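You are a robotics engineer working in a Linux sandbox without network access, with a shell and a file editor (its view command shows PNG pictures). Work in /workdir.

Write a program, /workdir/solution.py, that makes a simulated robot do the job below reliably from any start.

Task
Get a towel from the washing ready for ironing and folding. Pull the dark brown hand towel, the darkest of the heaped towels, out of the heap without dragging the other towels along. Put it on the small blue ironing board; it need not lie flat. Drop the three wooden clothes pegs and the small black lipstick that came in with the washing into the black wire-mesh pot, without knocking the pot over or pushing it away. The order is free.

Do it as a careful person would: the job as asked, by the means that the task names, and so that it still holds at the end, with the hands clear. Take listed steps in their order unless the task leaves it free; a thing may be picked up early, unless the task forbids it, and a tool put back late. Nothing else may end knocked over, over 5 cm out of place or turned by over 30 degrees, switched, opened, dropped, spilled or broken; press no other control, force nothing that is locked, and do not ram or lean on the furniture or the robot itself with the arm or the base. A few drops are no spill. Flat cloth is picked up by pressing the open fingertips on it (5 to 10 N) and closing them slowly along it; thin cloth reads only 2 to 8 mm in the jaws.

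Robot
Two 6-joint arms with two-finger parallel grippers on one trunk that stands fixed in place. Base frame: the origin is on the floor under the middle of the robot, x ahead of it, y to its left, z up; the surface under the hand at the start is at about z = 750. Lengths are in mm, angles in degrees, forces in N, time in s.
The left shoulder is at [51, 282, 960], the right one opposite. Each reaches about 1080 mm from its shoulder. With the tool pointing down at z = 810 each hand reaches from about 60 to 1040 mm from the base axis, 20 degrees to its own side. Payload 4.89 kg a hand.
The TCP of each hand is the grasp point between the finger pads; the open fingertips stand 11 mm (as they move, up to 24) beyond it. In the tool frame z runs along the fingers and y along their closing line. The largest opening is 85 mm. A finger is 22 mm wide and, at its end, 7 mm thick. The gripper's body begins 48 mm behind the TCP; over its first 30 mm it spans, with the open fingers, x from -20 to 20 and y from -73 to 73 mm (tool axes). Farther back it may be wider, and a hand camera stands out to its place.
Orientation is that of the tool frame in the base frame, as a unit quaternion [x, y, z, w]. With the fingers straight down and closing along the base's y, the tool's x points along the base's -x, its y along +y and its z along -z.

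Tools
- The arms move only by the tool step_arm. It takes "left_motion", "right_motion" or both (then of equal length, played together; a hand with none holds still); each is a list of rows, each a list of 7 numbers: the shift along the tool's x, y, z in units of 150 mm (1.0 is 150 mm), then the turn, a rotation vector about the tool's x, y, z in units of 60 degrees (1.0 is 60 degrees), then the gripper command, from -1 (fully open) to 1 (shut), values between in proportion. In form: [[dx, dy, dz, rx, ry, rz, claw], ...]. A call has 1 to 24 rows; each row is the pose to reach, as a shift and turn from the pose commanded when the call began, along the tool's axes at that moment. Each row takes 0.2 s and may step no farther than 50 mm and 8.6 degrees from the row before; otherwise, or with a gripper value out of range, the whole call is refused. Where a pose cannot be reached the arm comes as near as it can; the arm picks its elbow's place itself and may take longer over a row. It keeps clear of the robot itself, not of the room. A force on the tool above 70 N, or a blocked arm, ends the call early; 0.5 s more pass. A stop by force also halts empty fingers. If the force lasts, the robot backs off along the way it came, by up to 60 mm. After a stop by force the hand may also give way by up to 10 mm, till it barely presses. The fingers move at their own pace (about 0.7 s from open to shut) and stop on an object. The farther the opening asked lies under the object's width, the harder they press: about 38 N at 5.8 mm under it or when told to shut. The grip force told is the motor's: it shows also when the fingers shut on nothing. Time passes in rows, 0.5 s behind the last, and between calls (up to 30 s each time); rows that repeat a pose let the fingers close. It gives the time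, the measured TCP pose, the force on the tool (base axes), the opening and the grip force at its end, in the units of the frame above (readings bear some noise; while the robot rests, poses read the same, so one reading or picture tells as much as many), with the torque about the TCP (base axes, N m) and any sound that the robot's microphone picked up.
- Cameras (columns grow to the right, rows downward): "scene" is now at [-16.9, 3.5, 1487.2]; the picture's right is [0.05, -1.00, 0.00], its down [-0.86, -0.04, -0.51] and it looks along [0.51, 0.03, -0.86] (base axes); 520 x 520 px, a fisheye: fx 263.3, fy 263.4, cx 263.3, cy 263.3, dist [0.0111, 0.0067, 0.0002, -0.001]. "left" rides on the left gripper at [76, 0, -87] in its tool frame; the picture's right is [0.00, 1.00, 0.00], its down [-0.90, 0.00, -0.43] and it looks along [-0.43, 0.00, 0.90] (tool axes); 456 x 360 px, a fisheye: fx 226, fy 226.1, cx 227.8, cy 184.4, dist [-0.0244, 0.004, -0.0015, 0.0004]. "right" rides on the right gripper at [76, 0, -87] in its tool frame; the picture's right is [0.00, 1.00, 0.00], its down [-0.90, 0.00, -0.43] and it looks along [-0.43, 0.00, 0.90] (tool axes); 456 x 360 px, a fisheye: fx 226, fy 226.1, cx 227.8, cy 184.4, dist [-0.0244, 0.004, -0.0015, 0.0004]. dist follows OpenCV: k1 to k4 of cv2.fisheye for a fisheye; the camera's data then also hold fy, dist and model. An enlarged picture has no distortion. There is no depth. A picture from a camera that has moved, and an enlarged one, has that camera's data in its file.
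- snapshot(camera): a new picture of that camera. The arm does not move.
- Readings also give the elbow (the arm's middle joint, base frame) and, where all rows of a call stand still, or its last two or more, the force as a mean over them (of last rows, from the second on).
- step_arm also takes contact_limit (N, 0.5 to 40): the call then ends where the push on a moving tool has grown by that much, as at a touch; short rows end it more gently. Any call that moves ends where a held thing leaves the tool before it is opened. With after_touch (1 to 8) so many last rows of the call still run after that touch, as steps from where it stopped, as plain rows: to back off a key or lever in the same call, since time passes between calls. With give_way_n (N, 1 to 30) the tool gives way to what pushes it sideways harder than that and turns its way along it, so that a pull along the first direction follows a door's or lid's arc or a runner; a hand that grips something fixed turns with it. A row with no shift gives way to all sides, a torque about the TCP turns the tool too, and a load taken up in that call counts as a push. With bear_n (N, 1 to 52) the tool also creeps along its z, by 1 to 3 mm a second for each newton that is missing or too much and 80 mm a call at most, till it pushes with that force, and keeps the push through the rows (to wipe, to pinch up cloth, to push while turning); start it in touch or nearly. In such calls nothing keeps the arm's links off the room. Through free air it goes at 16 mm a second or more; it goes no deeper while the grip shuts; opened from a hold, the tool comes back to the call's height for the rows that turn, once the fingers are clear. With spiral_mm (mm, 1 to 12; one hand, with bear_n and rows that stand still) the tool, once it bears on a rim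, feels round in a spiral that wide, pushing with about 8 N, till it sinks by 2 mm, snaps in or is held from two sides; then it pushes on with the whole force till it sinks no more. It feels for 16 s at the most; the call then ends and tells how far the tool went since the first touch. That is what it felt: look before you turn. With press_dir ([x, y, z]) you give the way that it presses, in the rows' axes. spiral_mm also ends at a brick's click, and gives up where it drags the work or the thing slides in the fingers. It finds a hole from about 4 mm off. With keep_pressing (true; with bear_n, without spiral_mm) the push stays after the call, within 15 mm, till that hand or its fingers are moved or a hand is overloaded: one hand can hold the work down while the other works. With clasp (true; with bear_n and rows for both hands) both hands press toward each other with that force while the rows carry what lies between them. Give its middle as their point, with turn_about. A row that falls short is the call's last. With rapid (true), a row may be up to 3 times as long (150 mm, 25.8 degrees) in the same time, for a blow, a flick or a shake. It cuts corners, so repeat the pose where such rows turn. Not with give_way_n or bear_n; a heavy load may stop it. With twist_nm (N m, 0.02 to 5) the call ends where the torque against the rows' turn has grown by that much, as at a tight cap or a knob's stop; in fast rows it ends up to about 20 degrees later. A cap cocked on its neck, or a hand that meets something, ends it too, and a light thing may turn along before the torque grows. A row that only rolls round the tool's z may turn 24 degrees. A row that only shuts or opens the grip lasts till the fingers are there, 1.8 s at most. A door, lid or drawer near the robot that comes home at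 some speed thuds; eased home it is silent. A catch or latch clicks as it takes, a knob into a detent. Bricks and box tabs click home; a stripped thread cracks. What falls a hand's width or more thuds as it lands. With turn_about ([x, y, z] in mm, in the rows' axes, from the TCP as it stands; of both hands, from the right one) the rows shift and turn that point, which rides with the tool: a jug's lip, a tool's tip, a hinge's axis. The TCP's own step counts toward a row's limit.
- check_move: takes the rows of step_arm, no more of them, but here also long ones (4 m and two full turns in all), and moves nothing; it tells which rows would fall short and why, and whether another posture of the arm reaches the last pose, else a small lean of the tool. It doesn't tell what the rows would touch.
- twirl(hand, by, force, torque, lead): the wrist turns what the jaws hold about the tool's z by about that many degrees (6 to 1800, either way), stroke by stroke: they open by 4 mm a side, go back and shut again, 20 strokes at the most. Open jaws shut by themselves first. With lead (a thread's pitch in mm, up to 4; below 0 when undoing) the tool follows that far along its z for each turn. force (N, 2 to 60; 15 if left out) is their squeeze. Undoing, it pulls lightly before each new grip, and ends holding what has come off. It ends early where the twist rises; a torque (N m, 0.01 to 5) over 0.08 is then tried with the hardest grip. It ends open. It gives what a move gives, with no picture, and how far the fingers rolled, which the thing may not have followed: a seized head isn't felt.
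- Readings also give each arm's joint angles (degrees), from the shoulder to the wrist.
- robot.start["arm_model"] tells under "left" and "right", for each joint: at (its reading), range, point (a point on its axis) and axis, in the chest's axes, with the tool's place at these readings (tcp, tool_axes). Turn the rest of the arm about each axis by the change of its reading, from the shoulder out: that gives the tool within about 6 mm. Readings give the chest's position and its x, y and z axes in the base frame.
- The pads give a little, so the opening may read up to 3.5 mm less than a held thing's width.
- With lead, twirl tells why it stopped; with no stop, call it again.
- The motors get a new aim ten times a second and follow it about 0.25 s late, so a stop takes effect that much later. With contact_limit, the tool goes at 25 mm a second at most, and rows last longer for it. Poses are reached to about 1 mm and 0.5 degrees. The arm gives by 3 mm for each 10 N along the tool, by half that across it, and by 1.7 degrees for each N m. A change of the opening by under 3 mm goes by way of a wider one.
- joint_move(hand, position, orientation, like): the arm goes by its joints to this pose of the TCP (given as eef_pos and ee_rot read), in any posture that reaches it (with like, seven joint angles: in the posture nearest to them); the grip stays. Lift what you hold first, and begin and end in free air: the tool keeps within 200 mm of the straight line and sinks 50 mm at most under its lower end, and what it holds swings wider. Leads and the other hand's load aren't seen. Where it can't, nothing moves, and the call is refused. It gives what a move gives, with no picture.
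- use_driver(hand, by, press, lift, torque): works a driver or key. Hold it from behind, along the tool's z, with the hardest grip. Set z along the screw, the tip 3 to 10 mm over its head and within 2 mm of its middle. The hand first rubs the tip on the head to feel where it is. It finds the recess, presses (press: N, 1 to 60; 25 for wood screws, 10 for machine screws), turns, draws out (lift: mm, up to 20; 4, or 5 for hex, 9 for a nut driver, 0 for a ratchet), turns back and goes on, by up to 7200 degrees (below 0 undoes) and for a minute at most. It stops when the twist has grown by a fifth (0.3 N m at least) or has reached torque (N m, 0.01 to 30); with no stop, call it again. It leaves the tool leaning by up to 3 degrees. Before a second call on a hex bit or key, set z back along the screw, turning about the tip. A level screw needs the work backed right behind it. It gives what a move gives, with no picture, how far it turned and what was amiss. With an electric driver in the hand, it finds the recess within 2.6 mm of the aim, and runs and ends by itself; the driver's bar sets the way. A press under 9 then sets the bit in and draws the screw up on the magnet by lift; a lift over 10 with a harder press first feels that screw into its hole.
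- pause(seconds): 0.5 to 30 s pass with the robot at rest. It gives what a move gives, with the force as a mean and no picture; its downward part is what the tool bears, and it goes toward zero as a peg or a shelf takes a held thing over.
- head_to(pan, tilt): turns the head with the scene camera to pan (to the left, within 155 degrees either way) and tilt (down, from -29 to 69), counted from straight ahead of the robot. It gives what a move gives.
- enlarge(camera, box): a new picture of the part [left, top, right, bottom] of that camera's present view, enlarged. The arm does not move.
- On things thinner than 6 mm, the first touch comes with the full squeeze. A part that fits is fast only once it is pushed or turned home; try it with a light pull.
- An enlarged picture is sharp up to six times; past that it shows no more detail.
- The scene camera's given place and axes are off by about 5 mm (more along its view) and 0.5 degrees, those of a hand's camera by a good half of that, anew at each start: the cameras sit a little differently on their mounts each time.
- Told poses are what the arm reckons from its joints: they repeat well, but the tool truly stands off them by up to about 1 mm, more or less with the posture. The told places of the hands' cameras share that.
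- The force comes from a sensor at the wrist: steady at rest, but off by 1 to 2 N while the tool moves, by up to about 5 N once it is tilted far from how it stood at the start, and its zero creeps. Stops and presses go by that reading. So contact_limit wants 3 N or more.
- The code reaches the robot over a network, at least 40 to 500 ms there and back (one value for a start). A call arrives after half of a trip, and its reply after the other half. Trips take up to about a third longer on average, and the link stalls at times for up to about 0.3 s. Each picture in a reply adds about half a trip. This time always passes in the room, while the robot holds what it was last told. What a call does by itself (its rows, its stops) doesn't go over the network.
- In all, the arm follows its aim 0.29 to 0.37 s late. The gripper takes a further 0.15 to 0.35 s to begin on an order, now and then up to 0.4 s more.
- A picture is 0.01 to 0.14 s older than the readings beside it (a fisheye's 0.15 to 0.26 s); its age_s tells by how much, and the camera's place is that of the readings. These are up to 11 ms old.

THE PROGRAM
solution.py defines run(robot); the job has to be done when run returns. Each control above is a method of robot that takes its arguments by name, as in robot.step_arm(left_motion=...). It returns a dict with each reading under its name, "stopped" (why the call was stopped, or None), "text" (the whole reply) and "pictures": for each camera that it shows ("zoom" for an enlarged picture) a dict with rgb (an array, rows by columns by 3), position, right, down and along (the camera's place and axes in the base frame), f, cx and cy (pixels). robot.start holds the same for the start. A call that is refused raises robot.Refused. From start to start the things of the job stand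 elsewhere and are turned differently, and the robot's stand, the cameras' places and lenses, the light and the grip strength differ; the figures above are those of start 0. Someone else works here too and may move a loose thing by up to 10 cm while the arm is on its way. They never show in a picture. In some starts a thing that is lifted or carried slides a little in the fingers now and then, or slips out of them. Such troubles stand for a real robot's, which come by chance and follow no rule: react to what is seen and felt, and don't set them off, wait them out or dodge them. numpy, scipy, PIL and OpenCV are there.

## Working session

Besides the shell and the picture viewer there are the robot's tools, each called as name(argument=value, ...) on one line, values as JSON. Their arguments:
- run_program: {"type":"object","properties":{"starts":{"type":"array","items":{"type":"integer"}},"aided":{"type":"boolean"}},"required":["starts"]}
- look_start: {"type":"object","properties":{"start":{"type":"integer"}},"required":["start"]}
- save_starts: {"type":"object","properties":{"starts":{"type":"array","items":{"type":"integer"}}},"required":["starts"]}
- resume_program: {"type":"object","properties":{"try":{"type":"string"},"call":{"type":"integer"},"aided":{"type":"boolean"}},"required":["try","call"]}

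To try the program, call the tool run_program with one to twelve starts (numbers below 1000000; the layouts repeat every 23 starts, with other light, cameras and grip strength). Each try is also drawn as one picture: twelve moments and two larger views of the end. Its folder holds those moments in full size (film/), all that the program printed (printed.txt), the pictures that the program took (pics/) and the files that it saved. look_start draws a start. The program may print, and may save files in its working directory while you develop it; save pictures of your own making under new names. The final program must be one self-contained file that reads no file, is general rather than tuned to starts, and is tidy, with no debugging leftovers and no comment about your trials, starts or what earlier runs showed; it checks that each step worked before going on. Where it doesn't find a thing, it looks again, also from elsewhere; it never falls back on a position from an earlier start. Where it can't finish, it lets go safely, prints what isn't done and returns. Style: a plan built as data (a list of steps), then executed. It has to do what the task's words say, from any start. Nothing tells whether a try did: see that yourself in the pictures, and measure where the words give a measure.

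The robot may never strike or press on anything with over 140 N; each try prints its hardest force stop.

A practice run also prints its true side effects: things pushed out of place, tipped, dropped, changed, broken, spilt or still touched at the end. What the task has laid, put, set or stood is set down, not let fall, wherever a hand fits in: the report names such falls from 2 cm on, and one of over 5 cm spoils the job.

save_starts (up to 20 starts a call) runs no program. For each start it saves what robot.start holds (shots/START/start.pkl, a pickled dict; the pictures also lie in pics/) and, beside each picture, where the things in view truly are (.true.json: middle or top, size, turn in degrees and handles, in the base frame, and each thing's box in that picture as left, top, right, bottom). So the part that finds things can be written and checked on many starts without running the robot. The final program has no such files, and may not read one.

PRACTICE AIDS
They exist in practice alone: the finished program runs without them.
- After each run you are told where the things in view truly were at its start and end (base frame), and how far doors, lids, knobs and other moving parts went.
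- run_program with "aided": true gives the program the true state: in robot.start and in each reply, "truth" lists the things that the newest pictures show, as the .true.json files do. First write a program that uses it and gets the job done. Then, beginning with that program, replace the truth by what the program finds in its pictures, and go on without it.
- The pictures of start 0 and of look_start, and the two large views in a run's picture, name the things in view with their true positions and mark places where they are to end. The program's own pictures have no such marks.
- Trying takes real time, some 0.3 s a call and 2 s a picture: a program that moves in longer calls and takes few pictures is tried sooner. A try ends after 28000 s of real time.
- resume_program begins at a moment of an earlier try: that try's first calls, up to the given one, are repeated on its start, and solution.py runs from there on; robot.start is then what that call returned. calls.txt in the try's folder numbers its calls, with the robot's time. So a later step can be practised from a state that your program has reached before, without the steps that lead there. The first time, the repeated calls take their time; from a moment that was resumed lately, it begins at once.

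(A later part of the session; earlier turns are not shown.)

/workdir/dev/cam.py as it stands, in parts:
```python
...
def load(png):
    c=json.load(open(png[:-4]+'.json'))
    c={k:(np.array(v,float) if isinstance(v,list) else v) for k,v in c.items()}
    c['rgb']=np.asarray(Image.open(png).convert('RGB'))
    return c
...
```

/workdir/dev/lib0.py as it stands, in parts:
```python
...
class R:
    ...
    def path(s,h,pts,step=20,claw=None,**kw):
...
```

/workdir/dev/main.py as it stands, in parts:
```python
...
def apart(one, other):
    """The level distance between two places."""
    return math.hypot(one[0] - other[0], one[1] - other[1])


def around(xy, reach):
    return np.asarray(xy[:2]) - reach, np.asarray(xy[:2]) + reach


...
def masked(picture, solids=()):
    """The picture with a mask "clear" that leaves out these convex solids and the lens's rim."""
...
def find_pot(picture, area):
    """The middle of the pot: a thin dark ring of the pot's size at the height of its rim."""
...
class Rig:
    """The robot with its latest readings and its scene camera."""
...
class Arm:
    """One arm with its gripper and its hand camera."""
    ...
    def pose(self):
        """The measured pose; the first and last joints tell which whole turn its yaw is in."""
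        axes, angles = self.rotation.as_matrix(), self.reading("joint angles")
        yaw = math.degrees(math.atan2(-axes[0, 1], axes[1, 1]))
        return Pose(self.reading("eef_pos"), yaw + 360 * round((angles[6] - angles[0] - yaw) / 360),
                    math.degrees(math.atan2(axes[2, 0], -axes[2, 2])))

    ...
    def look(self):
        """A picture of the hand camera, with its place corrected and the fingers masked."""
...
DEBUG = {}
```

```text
truly, parts that move: clothes peg jaw turns from 0 (shut) to 17 (open) degrees: -0 at the start, -0 to -0 on the way, -0 at the end; clothes peg jaw turns from 0 (shut) to 17 (open) degrees: -0 at the start, -0 to -0 on the way, -0 at the end; trolley castor turns from 0 (shut) to 360 (open) degrees: 0 at the start, 0 to 0 on the way, 0 at the end; trolley wheel turns from 0 (shut) to 360 (open) degrees: 0 at the start, 0 to 0 on the way, 0 at the end; clothes peg jaw turns from 0 (shut) to 17 (open) degrees: -0 at the start, -0 to -0 on the way, -0 at the end; clear box lid turns from 0 (shut) to 100 (open) degrees: -0 at the start, -0 to -0 on the way, -0 at the end; clothes peg jaw turns from 0 (shut) to 17 (open) degrees: -0 at the start, -0 to -0 on the way, -0 at the end; top white drawer unit drawer slides from 0 (shut) to 475 (open) mm: 0 at the start, 0 to 0 on the way, 0 at the end
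 -670, 827])]
    find_towels ([791.0, -373.0], 22212, 22212)
#8 r t 12.8 [792.7, -349.0, 908.9] F [0.2, 0.0, 0.1] gap 66.0 J [-5, 38, 0, 74, 111, 90, 10] 
#9 r t 16.8 [793.0, -348.9, 829.9] F [0.2, 0.0, 0.4] gap 66.0 J [-5, 43, 0, 78, 120, 90, 10] 
#10 r t 19.7 [793.7, -349.0, 786.3] F [0.2, 0.2, 2.7] gap 66.5 J [-5, 46, 0, 80, 126, 90, 10] stopped in row 11 (right hand): the force on the tool changed by as much as was asked; the commanded pose now lies on the row's line, as far along as the tool g
#11 pic3 right [('dark brown', [838, -451, 763]), ('slate grey', [716, -523, 816]), ('dark mauve', [743, -594, 792]), ('mauve grey', [784, -670, 827])]
#12 r t 25.3 [794.4, -351.1, 789.9] F [0.0, -4.8, 10.1] gap 16.3 J [-5, 46, 0, 80, 126, 91, 10] 
GAP 16.3
#13 r t 29.2 [793.2, -364.2, 1015.3] F [0.4, -0.7, -2.6] gap 12.1 J [-6, 33, 0, 65, 99, 89, -2] 
#14 r t 32.4 [793.6, -370.9, 1180.6] F [0.0, -0.1, -1.8] gap 12.1 J [-7, 36, 0, 36, 72, 90, -10] 
#15 pic4 scene [('dark brown', [814, -365, 1023]), ('slate grey', [716, -513, 804])]
    find_board ([662.5, -187.5], [967.5, 307.5], 133731)
#16 r t 35.5 [768.6, -93.8, 1179.7] F [0.1, -0.2, -1.2] gap 11.6 J [15, 41, 0, 30, 75, 89, -10] 
#17 r t 39.5 [777.5, 52.2, 934.8] F [0.0, -0.5, -0.5] gap 11.6 J [24, 57, 0, 35, 92, 90, -9] 
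#18 r t 40.6 [777.7, 65.2, 919.7] F [0.2, -0.1, -0.5] gap 11.6 J [25, 59, 0, 33, 92, 90, -9] 
#19 r t 44.0 [778.9, 65.5, 863.2] F [0.3, 0.6, 2.3] gap 11.6 J [25, 61, 0, 38, 99, 90, -9] stopped in row 14 (right hand): the force on the tool changed by as much as was asked; the commanded pose now lies on the row's line, as far along as the tool g
#20 r t 45.1 [778.7, 65.3, 870.9] F [0.5, -0.1, 0.1] gap 11.6 J [25, 60, 0, 38, 98, 90, -9] 
#21 r t 46.7 [778.6, 65.6, 870.0] F [-0.2, 0.0, -0.3] gap 66.0 J [25, 60, 0, 38, 98, 90, -9] 
#22 r t 48.9 [778.0, 64.2, 980.7] F [0.5, -0.1, 0.1] gap 66.0 J [25, 59, 0, 24, 83, 90, -9] 
#23 r t 53.0 [539.0, -483.8, 1138.7] F [0.4, -0.2, 0.0] gap 66.0 J [-24, -4, 0, 94, 91, 90, -30] 
#24 r t 54.7 [481.2, -620.3, 1180.2] F [0.0, 0.0, -0.1] gap 66.0 J [-42, -6, 0, 90, 84, 90, -42] 
#25 pic5 scene [('dark brown', [799, -2, 826])]
    find_board ([670.0, 62.5], [967.5, 305.0], 52428)
    find_towels ([850.0, -3.0], 71608, 0)
#26 pic6 sceneZ 
    find_pot ([586.0, 451.0], 0.78)
    find_small_things [('clo', [636.0, 261.0], 67), ('clo', [574.0, 97.0], 83), ('clo', [482.0, -207.0], 51), ('lip', [403.0, 166.0], 87), ('lip', [686.0, 84.0], -89)]
RESULT 800 11 10 True

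start 33: the program ran to its end; ended at 28 s after 13 calls; force stops 0; side effects: hand towel dark is still touched; picture: runs/009_start33/film.png
truly, at the start (base frame, mm): dark brown hand towel middle [838.0, -451.0, 763.0], its own corners [[921.0, -584.0, 753.0], [636.0, -484.0, 754.0], [686.0, -534.0, 754.0], [899.0, -609.0, 759.0]], 27% lying open; table ironing board top [820.0, 10.0, 800.0], turned -90.0 degrees; clothes peg middle [418.0, 59.0, 755.0], turned 108.0 degrees; pen pot middle [646.0, 406.0, 799.0], turned 41.0 degrees; clothes peg middle [554.0, 68.0, 755.0], turned 38.0 degrees; clothes peg middle [567.0, -28.0, 755.0], turned 0.0 degrees; black lipstick middle [605.0, 261.0, 757.0], turned -106.0 degrees; clothes peg jaw middle [561.0, -35.0, 755.0], turned to -0.0 degrees (shut 0.0, open 17.0); trolley castor middle [657.0, 533.0, 778.0], turned to 0.0 degrees (shut 0.0, open 360.0); slate grey hand towel middle [716.0, -523.0, 816.0], its own corners [[870.0, -479.0, 837.0], [518.0, -496.0, 735.0], [559.0, -637.0, 819.0], [889.0, -665.0, 753.0]], 26% lying open; trolley wheel middle [652.0, 533.0, 765.0], turned to 0.0 degrees (shut 0.0, open 360.0); clothes peg jaw middle [554.0, 58.0, 755.0], turned to -0.0 degrees (shut 0.0, open 17.0); clothes peg jaw middle [427.0, 56.0, 755.0], turned to -0.0 degrees (shut 0.0, open 17.0)
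truly, at the end (base frame, mm): dark brown hand towel middle [834.0, -374.0, 850.0], its own corners [[910.0, -539.0, 753.0], [728.0, -266.0, 753.0], [697.0, -318.0, 809.0], [910.0, -509.0, 760.0]], 15% lying open; table ironing board top [820.0, 10.0, 800.0], turned -90.0 degrees; clothes peg middle [418.0, 59.0, 755.0], turned 108.0 degrees; pen pot middle [646.0, 406.0, 799.0], turned 41.0 degrees; clothes peg middle [554.0, 68.0, 755.0], turned 38.0 degrees; clothes peg middle [567.0, -28.0, 755.0], turned 0.0 degrees; black lipstick middle [605.0, 261.0, 757.0], turned -106.0 degrees; slate grey hand towel middle [712.0, -519.0, 808.0], its own corners [[854.0, -470.0, 841.0], [518.0, -496.0, 735.0], [559.0, -637.0, 819.0], [883.0, -650.0, 753.0]], 25% lying open; dark mauve bath towel middle [740.0, -582.0, 792.0], its own corners [[908.0, -410.0, 807.0], [585.0, -736.0, 753.0], [529.0, -659.0, 808.0], [829.0, -444.0, 910.0]], 11% lying open; mauve grey bath towel middle [788.0, -664.0, 816.0], its own corners [[936.0, -449.0, 771.0], [533.0, -716.0, 811.0], [580.0, -788.0, 813.0], [941.0, -458.0, 846.0]], 13% lying open; silver glasses middle [1001.0, -630.0, 824.0], turned -92.0 degrees; brown sunglasses middle [1001.0, -626.0, 809.0], turned 88.0 degrees; rose gold glasses middle [1053.0, -623.0, 824.0], turned -92.0 degrees; left arm of the rose gold glasses middle [1058.0, -618.0, 817.0], turned to 0.7 degrees (shut 0.0, open 90.0); white slotted basket middle [1026.0, -626.0, 792.0], turned -92.0 degrees; black glasses middle [1051.0, -626.0, 809.0], turned -92.0 degrees
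truly, parts that move: clothes peg jaw turns from 0 (shut) to 17 (open) degrees: -0 at the start, -0 to -0 on the way, -0 at the end; trolley castor turns from 0 (shut) to 360 (open) degrees: 0 at the start, 0 to 0 on the way, 0 at the end; trolley wheel turns from 0 (shut) to 360 (open) degrees: 0 at the start, 0 to 0 on the way, 0 at the end; clothes peg jaw turns from 0 (shut) to 17 (open) degrees: -0 at the start, -0 to -0 on the way, -0 at the end; clothes peg jaw turns from 0 (shut) to 17 (open) degrees: -0 at the start, -0 to -0 on the way, -0 at the end; clear box lid turns from 0 (shut) to 100 (open) degrees: -0 at the start, -0 to -0 on the way, -0 at the end; clothes peg jaw turns from 0 (shut) to 17 (open) degrees: -0 at the start, -0 to -0 on the way, -0 at the end; top white drawer unit drawer slides from 0 (shut) to 475 (open) mm: 0 at the start, 0 to 0 on the way, 0 at the end
VARIANT 800 20 10 [ 0. 50.] [ 795.60007623 -339.92073905]
#1 r t 3.1 [480.4, -619.5, 1180.1] F [-0.3, 0.4, 0.1] gap 85.0 J [-42, -6, 0, 90, 84, 90, -42] 
#2 l t 4.7 [479.2, 360.0, 1179.8] F [0.0, -0.1, -0.6] gap 85.0 J [-10, -12, 0, 95, 83, 90, -10] 
#4 pic0 scene [('dark brown', [838, -451, 763]), ('slate grey', [716, -523, 816])]
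    find_board ([667.5, -202.5], [980.0, 295.0], 137794)
    find_towels ([807.0, -396.0], 31896, 31896)
#5 pic1 sceneZ 
    find_pot ([639.0, 398.0], 0.83)
    find_small_things [('clo', [418.0, 51.0], -71), ('clo', [551.0, 55.0], 39), ('clo', [560.0, -40.0], 0), ('lip', [602.0, 254.0], 73), ('lip', [654.0, 530.0], 47)]
#6 r t 10.4 [753.0, -394.0, 1000.1] F [-0.1, 0.4, -0.1] gap 66.5 J [-9, 28, 0, 76, 104, 90, -11] 
#7 pic2 right [('dark brown', [838, -451, 763]), ('slate grey', [716, -523, 816]), ('dark mauve', [743, -594, 792]), ('mauve grey', [784, -670, 827])]
    find_towels ([790.0, -376.0], 22584, 22584)
#8 r t 12.5 [795.9, -339.5, 910.3] F [-0.1, -0.2, 0.7] gap 66.1 J [-4, 38, 0, 73, 111, 90, 11] 
#9 r t 16.5 [795.6, -339.7, 832.5] F [0.4, 0.3, 0.4] gap 66.1 J [-4, 43, 0, 77, 120, 90, 11] 
#10 r t 19.6 [796.1, -339.9, 784.8] F [-0.5, 0.4, 3.2] gap 66.5 J [-4, 46, 0, 79, 125, 91, 11] stopped in row 13 (right hand): the force on the tool changed by as much as was asked; the commanded pose now lies on the row's line, as far along as the tool g
#11 pic3 right [('dark brown', [838, -451, 763]), ('slate grey', [716, -523, 816]), ('dark mauve', [743, -594, 792]), ('mauve grey', [784, -670, 827])]
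#12 r t 23.8 [796.6, -341.6, 790.8] F [-1.1, -4.3, 10.5] gap 10.1 J [-4, 46, 0, 79, 125, 91, 11] 
GAP 10.1
Setback the robot refused: the controller broke the call off; the robot may have moved
RESULT 800 20 10 False

start 34: the program ran to its end; ended at 68 s after 26 calls; force stops 0; side effects: none; picture: runs/009_start34/film.png
truly, at the start (base frame, mm): dark brown hand towel middle [938.0, -401.0, 763.0], its own corners [[1021.0, -534.0, 753.0], [736.0, -434.0, 754.0], [786.0, -484.0, 754.0], [999.0, -559.0, 759.0]], 27% lying open; table ironing board top [920.0, 60.0, 800.0], turned -90.0 degrees; clothes peg middle [500.0, -24.0, 755.0], turned 46.0 degrees; pen pot middle [517.0, 460.0, 799.0], turned -155.0 degrees; clothes peg middle [643.0, 42.0, 755.0], turned -23.0 degrees; clothes peg middle [556.0, -142.0, 755.0], turned 170.0 degrees; black lipstick middle [676.0, 389.0, 757.0], turned 147.0 degrees; clothes peg jaw middle [563.0, -135.0, 755.0], turned to -0.0 degrees (shut 0.0, open 17.0); clothes peg jaw middle [502.0, -33.0, 755.0], turned to -0.0 degrees (shut 0.0, open 17.0)
truly, at the end (base frame, mm): dark brown hand towel middle [916.0, 72.0, 828.0], its own corners [[966.0, -82.0, 806.0], [836.0, -5.0, 804.0], [854.0, -50.0, 804.0], [986.0, -62.0, 804.0]], 20% lying open; clothes peg middle [500.0, -24.0, 755.0], turned 46.0 degrees; pen pot middle [517.0, 460.0, 799.0], turned -155.0 degrees; clothes peg middle [643.0, 42.0, 755.0], turned -23.0 degrees; clothes peg middle [556.0, -142.0, 755.0], turned 170.0 degrees; black lipstick middle [676.0, 389.0, 757.0], turned 147.0 degrees; clear box lid middle [503.0, -738.0, 833.0], turned to -0.0 degrees (shut 0.0, open 100.0); black brush case middle [508.0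, -660.0, 788.0], turned -90.0 degrees; grey make-up box middle [508.0, -724.0, 786.0], turned -90.0 degrees; clear storage box middle [505.0, -738.0, 790.0], turned -90.0 degrees; face towel carton middle [511.0, -802.0, 789.0], turned -90.0 degrees
truly, parts that move: clothes peg jaw turns from 0 (shut) to 17 (open) degrees: -0 at the start, -0 to -0 on the way, -0 at the end; clothes peg jaw turns from 0 (shut) to 17 (open) degrees: -0 at the start, -0 to -0 on the way, -0 at the end; clear box lid turns from 0 (shut) to 100 (open) degrees: -0 at the start, -0 to -0 on the way, -0 at the end; clothes peg jaw turns from 0 (shut) to 17 (open) degrees: -0 at the start, -0 to -0 on the way, -0 at the end; clothes peg jaw turns from 0 (shut) to 17 (open) degrees: -0 at the start, -0 to -0 on the way, -0 at the end; top white drawer unit drawer slides from 0 (shut) to 475 (open) mm: 0 at the start, 0 to 0 on the way, 0 at the end
11.3, 910.7] F [0.0, 0.4, 0.2] gap 66.3 J [-2, 59, 0, 35, 94, 90, 22] 
#9 r t 20.6 [918.5, -311.6, 832.5] F [0.6, 0.0, 0.7] gap 66.0 J [-2, 61, 0, 42, 103, 90, 22] 
#10 r t 24.1 [918.8, -311.7, 785.1] F [0.0, -0.4, 3.1] gap 66.3 J [-2, 64, 0, 44, 108, 90, 23] stopped in row 13 (right hand): the force on the tool changed by as much as was asked; the commanded pose now lies on the row's line, as far along as the tool g
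#11 pic3 right [('dark brown', [938, -401, 763]), ('slate grey', [816, -473, 816]), ('dark mauve', [843, -544, 792]), ('mauve grey', [884, -620, 827])]
#12 r t 31.4 [919.1, -313.1, 790.2] F [-1.2, -2.5, 6.5] gap 17.9 J [-2, 64, 0, 44, 107, 90, 22] 
GAP 17.9
#13 r t 36.3 [918.3, -324.6, 1017.5] F [0.4, -0.4, -1.9] gap 13.3 J [-3, 51, 0, 38, 96, 90, 4] 
#14 r t 39.8 [919.5, -333.7, 1179.6] F [0.0, -0.2, -1.4] gap 12.7 J [-4, 45, 0, 28, 93, 86, -9] 
#15 pic4 scene [('dark brown', [947, -330, 1055]), ('slate grey', [821, -463, 803]), ('dark mauve', [847, -530, 783])]
    find_board ([757.5, -142.5], [1080.0, 355.0], 139212)
#16 r t 43.9 [878.8, -46.7, 1179.3] F [-1.0, 0.1, -1.5] gap 12.7 J [15, 49, 0, 24, 97, 86, -9] 
#17 r t 48.5 [877.7, 98.6, 934.7] F [-1.0, 0.2, -0.9] gap 12.7 J [24, 67, 0, 22, 108, 87, -8] 
#18 r t 50.0 [879.0, 110.8, 919.3] F [0.0, -0.1, -0.4] gap 12.7 J [24, 69, 0, 21, 110, 87, -8] 
#19 r t 53.4 [878.3, 111.3, 873.7] F [-1.1, 0.1, 3.3] gap 12.7 J [24, 70, 0, 26, 116, 87, -8] stopped in row 12 (right hand): the force on the tool changed by as much as was asked; the commanded pose now lies on the row's line, as far along as the tool g
#20 r t 54.8 [878.9, 111.2, 881.2] F [-1.5, 0.0, 1.0] gap 12.7 J [24, 70, 0, 25, 114, 87, -8] 
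#21 r t 56.9 [878.5, 111.2, 880.8] F [-0.9, 0.1, 0.1] gap 66.0 J [24, 70, 0, 25, 115, 87, -8] 
#22 r t 59.2 [878.4, 110.6, 980.0] F [-0.8, -0.2, -0.5] gap 66.0 J [24, 63, 0, 26, 114, 86, -8] 
#23 r t 63.6 [589.6, -422.0, 1123.9] F [-0.4, -0.2, 0.0] gap 66.0 J [-16, -1, 0, 96, 101, 87, -26] 
#24 r t 66.1 [479.9, -619.1, 1180.6] F [0.2, -0.1, 0.3] gap 66.0 J [-42, -6, 0, 90, 84, 90, -42] 
#25 pic5 scene [('dark brown', [916, 72, 828]), ('face towel', [511, -802, 789])]
    find_board ([770.0, 150.0], [1062.5, 355.0], 41575)
    find_towels ([996.0, 70.0], 68268, 0)
#26 pic6 sceneZ 
    find_pot ([520.0, 462.0], 0.84)
    find_small_things [('clo', [502.0, -27.0], 47), ('clo', [639.0, 40.0], -23), ('clo', [561.0, -139.0], -10), ('lip', [681.0, 390.0], -32), ('lip', [769.0, 590.0], 40)]
RESULT 830 8 7 True

start 35: the program ran to its end; ended at 56 s after 26 calls; force stops 0; side effects: none; picture: runs/009_start35/film.png
truly, at the start (base frame, mm): dark brown hand towel middle [838.0, -401.0, 763.0], its own corners [[921.0, -534.0, 753.0], [636.0, -434.0, 754.0], [686.0, -484.0, 754.0], [899.0, -559.0, 759.0]], 27% lying open; table ironing board top [820.0, 60.0, 800.0], turned -90.0 degrees; clothes peg middle [546.0, -206.0, 755.0], turned -22.0 degrees; pen pot middle [584.0, 397.0, 799.0], turned 95.0 degrees; clothes peg middle [523.0, 63.0, 755.0], turned 135.0 degrees; clothes peg middle [507.0, 315.0, 755.0], turned -27.0 degrees; black lipstick middle [396.0, 282.0, 757.0], turned -71.0 degrees; clothes peg jaw middle [498.0, 311.0, 755.0], turned to -0.0 degrees (shut 0.0, open 17.0); clothes peg jaw middle [538.0, -211.0, 755.0], turned to -0.0 degrees (shut 0.0, open 17.0); clothes peg jaw middle [533.0, 65.0, 755.0], turned to -0.0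 degrees (shut 0.0, open 17.0); trolley castor middle [657.0, 583.0, 778.0], turned to 0.0 degrees (shut 0.0, open 360.0); trolley wheel middle [652.0, 583.0, 765.0], turned to 0.0 degrees (shut 0.0, open 360.0); table ironing board middle [820.0, 110.0, 775.0], turned -90.0 degrees
truly, at the end (base frame, mm): dark brown hand towel middle [793.0, 54.0, 826.0], its own corners [[824.0, -112.0, 804.0], [675.0, -23.0, 804.0], [674.0, -45.0, 812.0], [885.0, -42.0, 808.0]], 22% lying open; clothes peg middle [546.0, -206.0, 755.0], turned -22.0 degrees; pen pot middle [584.0, 397.0, 799.0], turned 95.0 degrees; clothes peg middle [523.0, 63.0, 755.0], turned 135.0 degrees; clothes peg middle [507.0, 315.0, 755.0], turned -27.0 degrees; black lipstick middle [396.0, 282.0, 757.0], turned -71.0 degrees; clear box lid middle [403.0, -738.0, 833.0], turned to -0.0 degrees (shut 0.0, open 100.0); black brush case middle [408.0, -660.0, 788.0], turned -90.0 degrees; grey make-up box middle [408.0, -724.0, 786.0], turned -90.0 degrees; clothes peg jaw middle [498.0, 311.0, 755.0], turned to -0.0 degrees (shut 0.0, open 17.0); clear storage box middle [405.0, -738.0, 790.0], turned -90.0 degrees; face towel carton middle [411.0, -802.0, 789.0], turned -90.0 degrees
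truly, parts that move: clothes peg jaw turns from 0 (shut) to 17 (open) degrees: -0 at the start, -0 to -0 on the way, -0 at the end; clothes peg jaw turns from 0 (shut) to 17 (open) degrees: -0 at the start, -0 to -0 on the way, -0 at the end; clothes peg jaw turns from 0 (shut) to 17 (open) degrees: -0 at the start, -0 to -0 on the way, -0 at the end; trolley castor turns from 0 (shut) to 360 (open) degrees: 0 at the start, 0 to 0 on the way, 0 at the end; trolley wheel turns from 0 (shut) to 360 (open) degrees: 0 at the start, 0 to 0 on the way, 0 at the end; clear box lid turns from 0 (shut) to 100 (open) degrees: -0 at the start, -0 to -0 on the way, -0 at the end; clothes peg jaw turns from 0 (shut) to 17 (open) degrees: -0 at the start, -0 to -0 on the way, -0 at the end; top white drawer unit drawer slides from 0 (shut) to 475 (open) mm: 0 at the start, 0 to 0 on the way, 0 at the end
 910.1] F [0.5, -0.3, -0.1] gap 66.0 J [-1, 42, 0, 66, 108, 90, 22] 
#9 r t 17.0 [821.7, -304.5, 832.7] F [-0.2, -0.2, -0.5] gap 66.0 J [-1, 47, 0, 70, 117, 90, 23] 
#10 r t 20.1 [821.3, -304.1, 785.1] F [-0.8, -1.0, 2.5] gap 66.4 J [-1, 50, 0, 72, 122, 90, 22] stopped in row 12 (right hand): the force on the tool changed by as much as was asked; the commanded pose now lies on the row's line, as far along as the tool g
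#11 pic3 right [('dark brown', [838, -401, 763]), ('slate grey', [716, -473, 816]), ('dark mauve', [743, -544, 792]), ('mauve grey', [784, -620, 827])]
#12 r t 25.9 [822.0, -304.8, 789.7] F [-1.6, -3.9, 8.1] gap 16.0 J [-1, 50, 0, 72, 121, 90, 23] 
GAP 16.0
#13 r t 29.8 [821.9, -318.0, 1016.9] F [-0.3, -0.6, -2.7] gap 14.8 J [-3, 39, 0, 56, 95, 89, 3] 
#14 r t 32.9 [821.4, -324.4, 1180.2] F [-0.4, 0.2, -1.1] gap 14.4 J [-3, 44, 0, 23, 67, 90, -10] 
#15 pic4 scene [('dark brown', [830, -328, 1044]), ('slate grey', [720, -463, 804])]
    find_board ([655.0, -132.5], [952.5, 357.5], 129362)
#16 r t 35.9 [767.9, -40.3, 1180.1] F [0.2, -0.6, -1.4] gap 13.6 J [18, 41, 0, 32, 82, 88, -10] 
#17 r t 39.8 [761.1, 102.7, 935.1] F [0.0, -0.2, -0.5] gap 13.6 J [28, 61, 0, 26, 88, 90, -8] 
#18 r t 40.9 [761.2, 117.7, 919.6] F [-0.6, -0.7, -0.6] gap 13.6 J [29, 64, 0, 24, 88, 90, -9] 
#19 r t 44.6 [760.8, 117.9, 853.3] F [-0.4, -0.1, 1.0] gap 13.2 J [29, 64, 0, 33, 97, 90, -8] stopped in row 16 (right hand): the force on the tool changed by as much as was asked; the commanded pose now lies on the row's line, as far along as the tool g
#20 r t 45.8 [760.9, 117.9, 860.8] F [0.3, 0.2, -0.5] gap 13.2 J [29, 64, 0, 32, 96, 90, -8] 
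#21 r t 47.5 [760.8, 118.1, 860.8] F [-0.1, 0.3, -0.3] gap 65.6 J [29, 64, 0, 32, 96, 90, -9] 
#22 r t 49.6 [761.0, 117.5, 980.8] F [-0.4, 0.2, -0.8] gap 66.0 J [28, 58, 0, 27, 90, 89, -9] 
#23 r t 53.5 [545.0, -443.8, 1134.6] F [0.2, -0.2, -0.2] gap 66.0 J [-19, -4, 0, 96, 93, 89, -28] 
#24 r t 55.4 [479.4, -619.4, 1180.5] F [-0.2, -0.6, -0.2] gap 66.0 J [-42, -6, 0, 90, 84, 90, -42] 
#25 pic5 scene [('dark brown', [793, 54, 826]), ('face towel', [411, -802, 789])]
    find_board ([662.5, 152.5], [950.0, 357.5], 42156)
    find_towels ([832.0, 57.0], 72568, 944)
#26 pic6 sceneZ 
    find_pot ([574.0, 400.0], 0.82)
    find_small_things [('clo', [495.0, 315.0], -27), ('clo', [517.0, 69.0], -44), ('clo', [530.0, -201.0], -22), ('lip', [388.0, 286.0], -71), ('lip', [652.0, 591.0], 48), ('lip', [678.0, -50.0], 89)]
RESULT 830 16 7 True
```

```bash
cd /workdir; for s in 24 26 30 33; do echo == $s; tail -n 4 runs/009_start$s/calls.txt | cut -c1-400; ls -l --time-style=full-iso runs/009_start$s | head -12; done; echo; tail -n 16 runs/009_start27/calls.txt | cut -c1-200; ls -l --time-style=full-iso runs/009_start*/film.png
```

```text
== 24
8 13.9 s step_arm
9 18.0 s step_arm
10 21.3 s step_arm
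11 21.6 s snapshot
total 3432
-rw-r--r-- 1 agent agent     193 1970-01-01 00:00:00.000000000 +0000 calls.txt
-rw-r--r-- 1 agent agent 2623929 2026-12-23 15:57:29.782999035 +0000 data.pkl
drwxr-xr-x 2 agent agent    4096 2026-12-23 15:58:56.548357212 +0000 film
-rw-r--r-- 1 agent agent  816275 1970-01-01 00:00:00.000000000 +0000 film.png
drwxr-xr-x 2 agent agent    4096 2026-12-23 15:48:58.952530081 +0000 pics
-rw-r--r-- 1 agent agent    1629 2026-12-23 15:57:29.782999035 +0000 printed.txt
-rw-r--r-- 1 agent agent   50027 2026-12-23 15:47:18.022597110 +0000 solution.py
== 26
9 19.9 s step_arm
10 23.4 s step_arm
11 23.8 s snapshot
12 30.0 s step_arm
total 3556
-rw-r--r-- 1 agent agent     212 1970-01-01 00:00:00.000000000 +0000 calls.txt
-rw-r--r-- 1 agent agent 2624668 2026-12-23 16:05:07.374781370 +0000 data.pkl
drwxr-xr-x 2 agent agent    4096 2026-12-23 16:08:26.440381249 +0000 film
-rw-r--r-- 1 agent agent  945268 1970-01-01 00:00:00.000000000 +0000 film.png
drwxr-xr-x 2 agent agent    4096 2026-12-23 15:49:26.154428367 +0000 pics
-rw-r--r-- 1 agent agent    1706 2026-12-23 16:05:07.374781370 +0000 printed.txt
-rw-r--r-- 1 agent agent   50027 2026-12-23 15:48:03.953598322 +0000 solution.py
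== 30
9 17.9 s step_arm
10 20.9 s step_arm
11 21.1 s snapshot
12 27.5 s step_arm
total 3516
-rw-r--r-- 1 agent agent     212 1970-01-01 00:00:00.000000000 +0000 calls.txt
-rw-r--r-- 1 agent agent 2624080 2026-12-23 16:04:09.539348933 +0000 data.pkl
drwxr-xr-x 2 agent agent    4096 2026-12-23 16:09:40.872384389 +0000 film
-rw-r--r-- 1 agent agent  903099 1970-01-01 00:00:00.000000000 +0000 film.png
drwxr-xr-x 2 agent agent    4096 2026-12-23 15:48:13.065117799 +0000 pics
-rw-r--r-- 1 agent agent    1733 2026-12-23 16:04:09.539348933 +0000 printed.txt
-rw-r--r-- 1 agent agent   50027 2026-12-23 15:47:17.633186231 +0000 solution.py
== 33
9 16.5 s step_arm
10 19.6 s step_arm
11 19.7 s snapshot
12 23.8 s step_arm
total 3544
-rw-r--r-- 1 agent agent     212 1970-01-01 00:00:00.000000000 +0000 calls.txt
-rw-r--r-- 1 agent agent 2624734 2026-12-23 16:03:18.454573724 +0000 data.pkl
drwxr-xr-x 2 agent agent    4096 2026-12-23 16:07:32.932378993 +0000 film
-rw-r--r-- 1 agent agent  932621 1970-01-01 00:00:00.000000000 +0000 film.png
drwxr-xr-x 2 agent agent    4096 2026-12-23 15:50:18.319481718 +0000 pics
-rw-r--r-- 1 agent agent    1769 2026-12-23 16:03:18.454573724 +0000 printed.txt
-rw-r--r-- 1 agent agent   50027 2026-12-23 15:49:00.406195480 +0000 solution.py

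11 24.4 s snapshot
12 28.9 s step_arm
13 33.4 s step_arm
14 36.9 s step_arm
15 37.3 s snapshot
16 40.6 s step_arm
17 45.0 s step_arm
18 46.5 s step_arm
19 50.7 s step_arm
20 52.2 s step_arm
21 54.3 s step_arm
22 56.8 s step_arm
23 61.1 s step_arm
24 63.2 s step_arm
25 63.6 s snapshot
26 64.4 s enlarge
-rw-r--r-- 1 agent agent  816275 1970-01-01 00:00:00.000000000 +0000 runs/009_start24/film.png
-rw-r--r-- 1 agent agent 1061423 1970-01-01 00:00:00.000000000 +0000 runs/009_start25/film.png
-rw-r--r-- 1 agent agent  945268 1970-01-01 00:00:00.000000000 +0000 runs/009_start26/film.png
-rw-r--r-- 1 agent agent 1072087 1970-01-01 00:00:00.000000000 +0000 runs/009_start27/film.png
-rw-r--r-- 1 agent agent 1044322 1970-01-01 00:00:00.000000000 +0000 runs/009_start28/film.png
-rw-r--r-- 1 agent agent 1028662 1970-01-01 00:00:00.000000000 +0000 runs/009_start29/film.png
-rw-r--r-- 1 agent agent  903099 1970-01-01 00:00:00.000000000 +0000 runs/009_start30/film.png
-rw-r--r-- 1 agent agent 1032068 1970-01-01 00:00:00.000000000 +0000 runs/009_start31/film.png
-rw-r--r-- 1 agent agent 1048835 1970-01-01 00:00:00.000000000 +0000 runs/009_start32/film.png
-rw-r--r-- 1 agent agent  932621 1970-01-01 00:00:00.000000000 +0000 runs/009_start33/film.png
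-rw-r--r-- 1 agent agent 1065059 1970-01-01 00:00:00.000000000 +0000 runs/009_start34/film.png
-rw-r--r-- 1 agent agent 1075353 1970-01-01 00:00:00.000000000 +0000 runs/009_start35/film.png
```

```bash
cd /workdir && cat > dev/t9.py <<'EOF'
import sys; sys.path.insert(0,'dev')
from main import *
import pickle,glob,json,os
class FR:
    def __init__(s,start): s.start=start
    class Refused(Exception): pass
def truth(n):
    for s in (n%23,n%23+23):
        for f in glob.glob(f'shots/{s}/pics/*.true.json'):
            T=json.load(open(f)); T=T if isinstance(T,list) else T.get('things',T)
            for t in T:
                if t['name']=='pen pot': return np.array(t['centre'][:2],float)
def cases():
    if os.path.exists('dev/potcases.pkl'): return pickle.load(open('dev/potcases.pkl','rb'))
    out=[]
    for r in sorted(glob.glob('runs/00[78]_*')):
        n=int(r.split('start')[1]); D=pickle.load(open(r+'/data.pkl','rb')); pot=truth(n)
        rig=Rig(FR(pickle.load(open('shots/0/start.pkl','rb')))); arm=Arm(rig,'left')
        for i,d in enumerate(D[:45]):
            if d['tag']=='sceneZ' and i<8: out.append((r[5:],i,'scene',masked(d['pic']),pot))
            if d['cam']!='left': continue
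            rig.readings.update({k:v for k,v in d['state'].items() if k!='arm_model'}); rig.snapshot=lambda c:masked(d['pic'])
            arm.source=arm.pose if arm.pose.tilt>30 else None
            kind='look' if arm.source is None else 'aside' if arm.pose.xyz[2]>900 else 'release'
            out.append((r[5:],i,kind,arm.look(),pot))
    pickle.dump(out,open('dev/potcases.pkl','wb')); return out
if __name__=='__main__':
    R={}
    for r,i,kind,pic,pot in cases():
        area=around(pot,130) if kind!='scene' else (np.array([300.,-400]),np.array([1000.,600]))
        find_pot(pic,area); score,best=DEBUG['pot']
        xy=np.dstack(np.meshgrid(*(area[0][k]-49+1.5*(np.arange(score.shape[k])+32) for k in (0,1)),indexing='ij'))
        near=np.linalg.norm(xy-pot,axis=2)<(28 if kind=='scene' else 16)
        R.setdefault(kind,[]).append((round(float(score[near].max()),2),round(float(score[~near].max()),2),r,i,round(apart(xy[best],pot))))
    for k,v in R.items():
        print(k,len(v)); 
        if k!='look': print('  weakest',sorted(v)[:8])
        else: print('  true',np.histogram([a[0] for a in v],[-1,.3,.4,.5,.6,.7,1])[0])
        print('  strongest false',sorted(v,key=lambda a:-a[1])[:6])
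EOF
python dev/t9.py
```

```text
scene 24
  weakest [(0.71, 0.42, '007_start13', 1, 9), (0.73, 0.38, '008_start63', 1, 4), (0.74, 0.39, '007_start22', 1, 14), (0.74, 0.41, '008_start63', 7, 4), (0.74, 0.44, '008_start49', 7, 15), (0.75, 0.39, '008_start66', 1, 4), (0.76, 0.42, '008_start49', 1, 15), (0.77, 0.42, '007_start0', 1, 6)]
  strongest false [(0.83, 0.5, '008_start48', 7, 10), (0.82, 0.48, '007_start7', 1, 10), (0.82, 0.47, '007_start7', 7, 10), (0.82, 0.47, '008_start48', 1, 10), (0.84, 0.46, '008_start51', 7, 7), (0.83, 0.45, '008_start51', 1, 7)]
look 126
  true [87  2  4  4  7 22]
  strongest false [(0.71, 0.63, '007_start13', 26, 2), (0.66, 0.59, '008_start63', 15, 13), (0.8, 0.55, '007_start22', 30, 1), (0.71, 0.5, '007_start22', 14, 2), (0.74, 0.44, '008_start60', 8, 6), (0.71, 0.44, '008_start66', 2, 12)]
aside 53
  weakest [(0.53, 0.21, '008_start55', 19, 2), (0.54, 0.22, '008_start55', 39, 2), (0.55, 0.2, '008_start55', 9, 2), (0.55, 0.21, '008_start55', 14, 2), (0.55, 0.21, '008_start55', 34, 2), (0.55, 0.21, '008_start55', 44, 2), (0.55, 0.22, '008_start55', 24, 2), (0.56, 0.2, '008_start55', 29, 2)]
  strongest false [(0.8, 0.25, '008_start49', 16, 1), (0.76, 0.24, '008_start49', 4, 3), (0.55, 0.22, '008_start55', 24, 2), (0.54, 0.22, '008_start55', 39, 2), (0.75, 0.22, '008_start66', 4, 3), (0.75, 0.22, '008_start66', 16, 4)]
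release 44
  weakest [(0.76, 0.23, '008_start51', 23, 2), (0.77, 0.22, '008_start51', 17, 2), (0.77, 0.23, '008_start51', 11, 2), (0.77, 0.25, '008_start48', 5, 9), (0.78, 0.22, '008_start51', 5, 1), (0.79, 0.13, '008_start60', 11, 3), (0.8, 0.14, '008_start60', 5, 2), (0.8, 0.14, '008_start60', 17, 3)]
  strongest false [(0.82, 0.29, '008_start48', 17, 5), (0.81, 0.27, '008_start48', 11, 7), (0.8, 0.27, '008_start48', 23, 5), (0.77, 0.25, '008_start48', 5, 9), (0.81, 0.24, '008_start57', 23, 4), (0.77, 0.23, '008_start51', 11, 2)]
```

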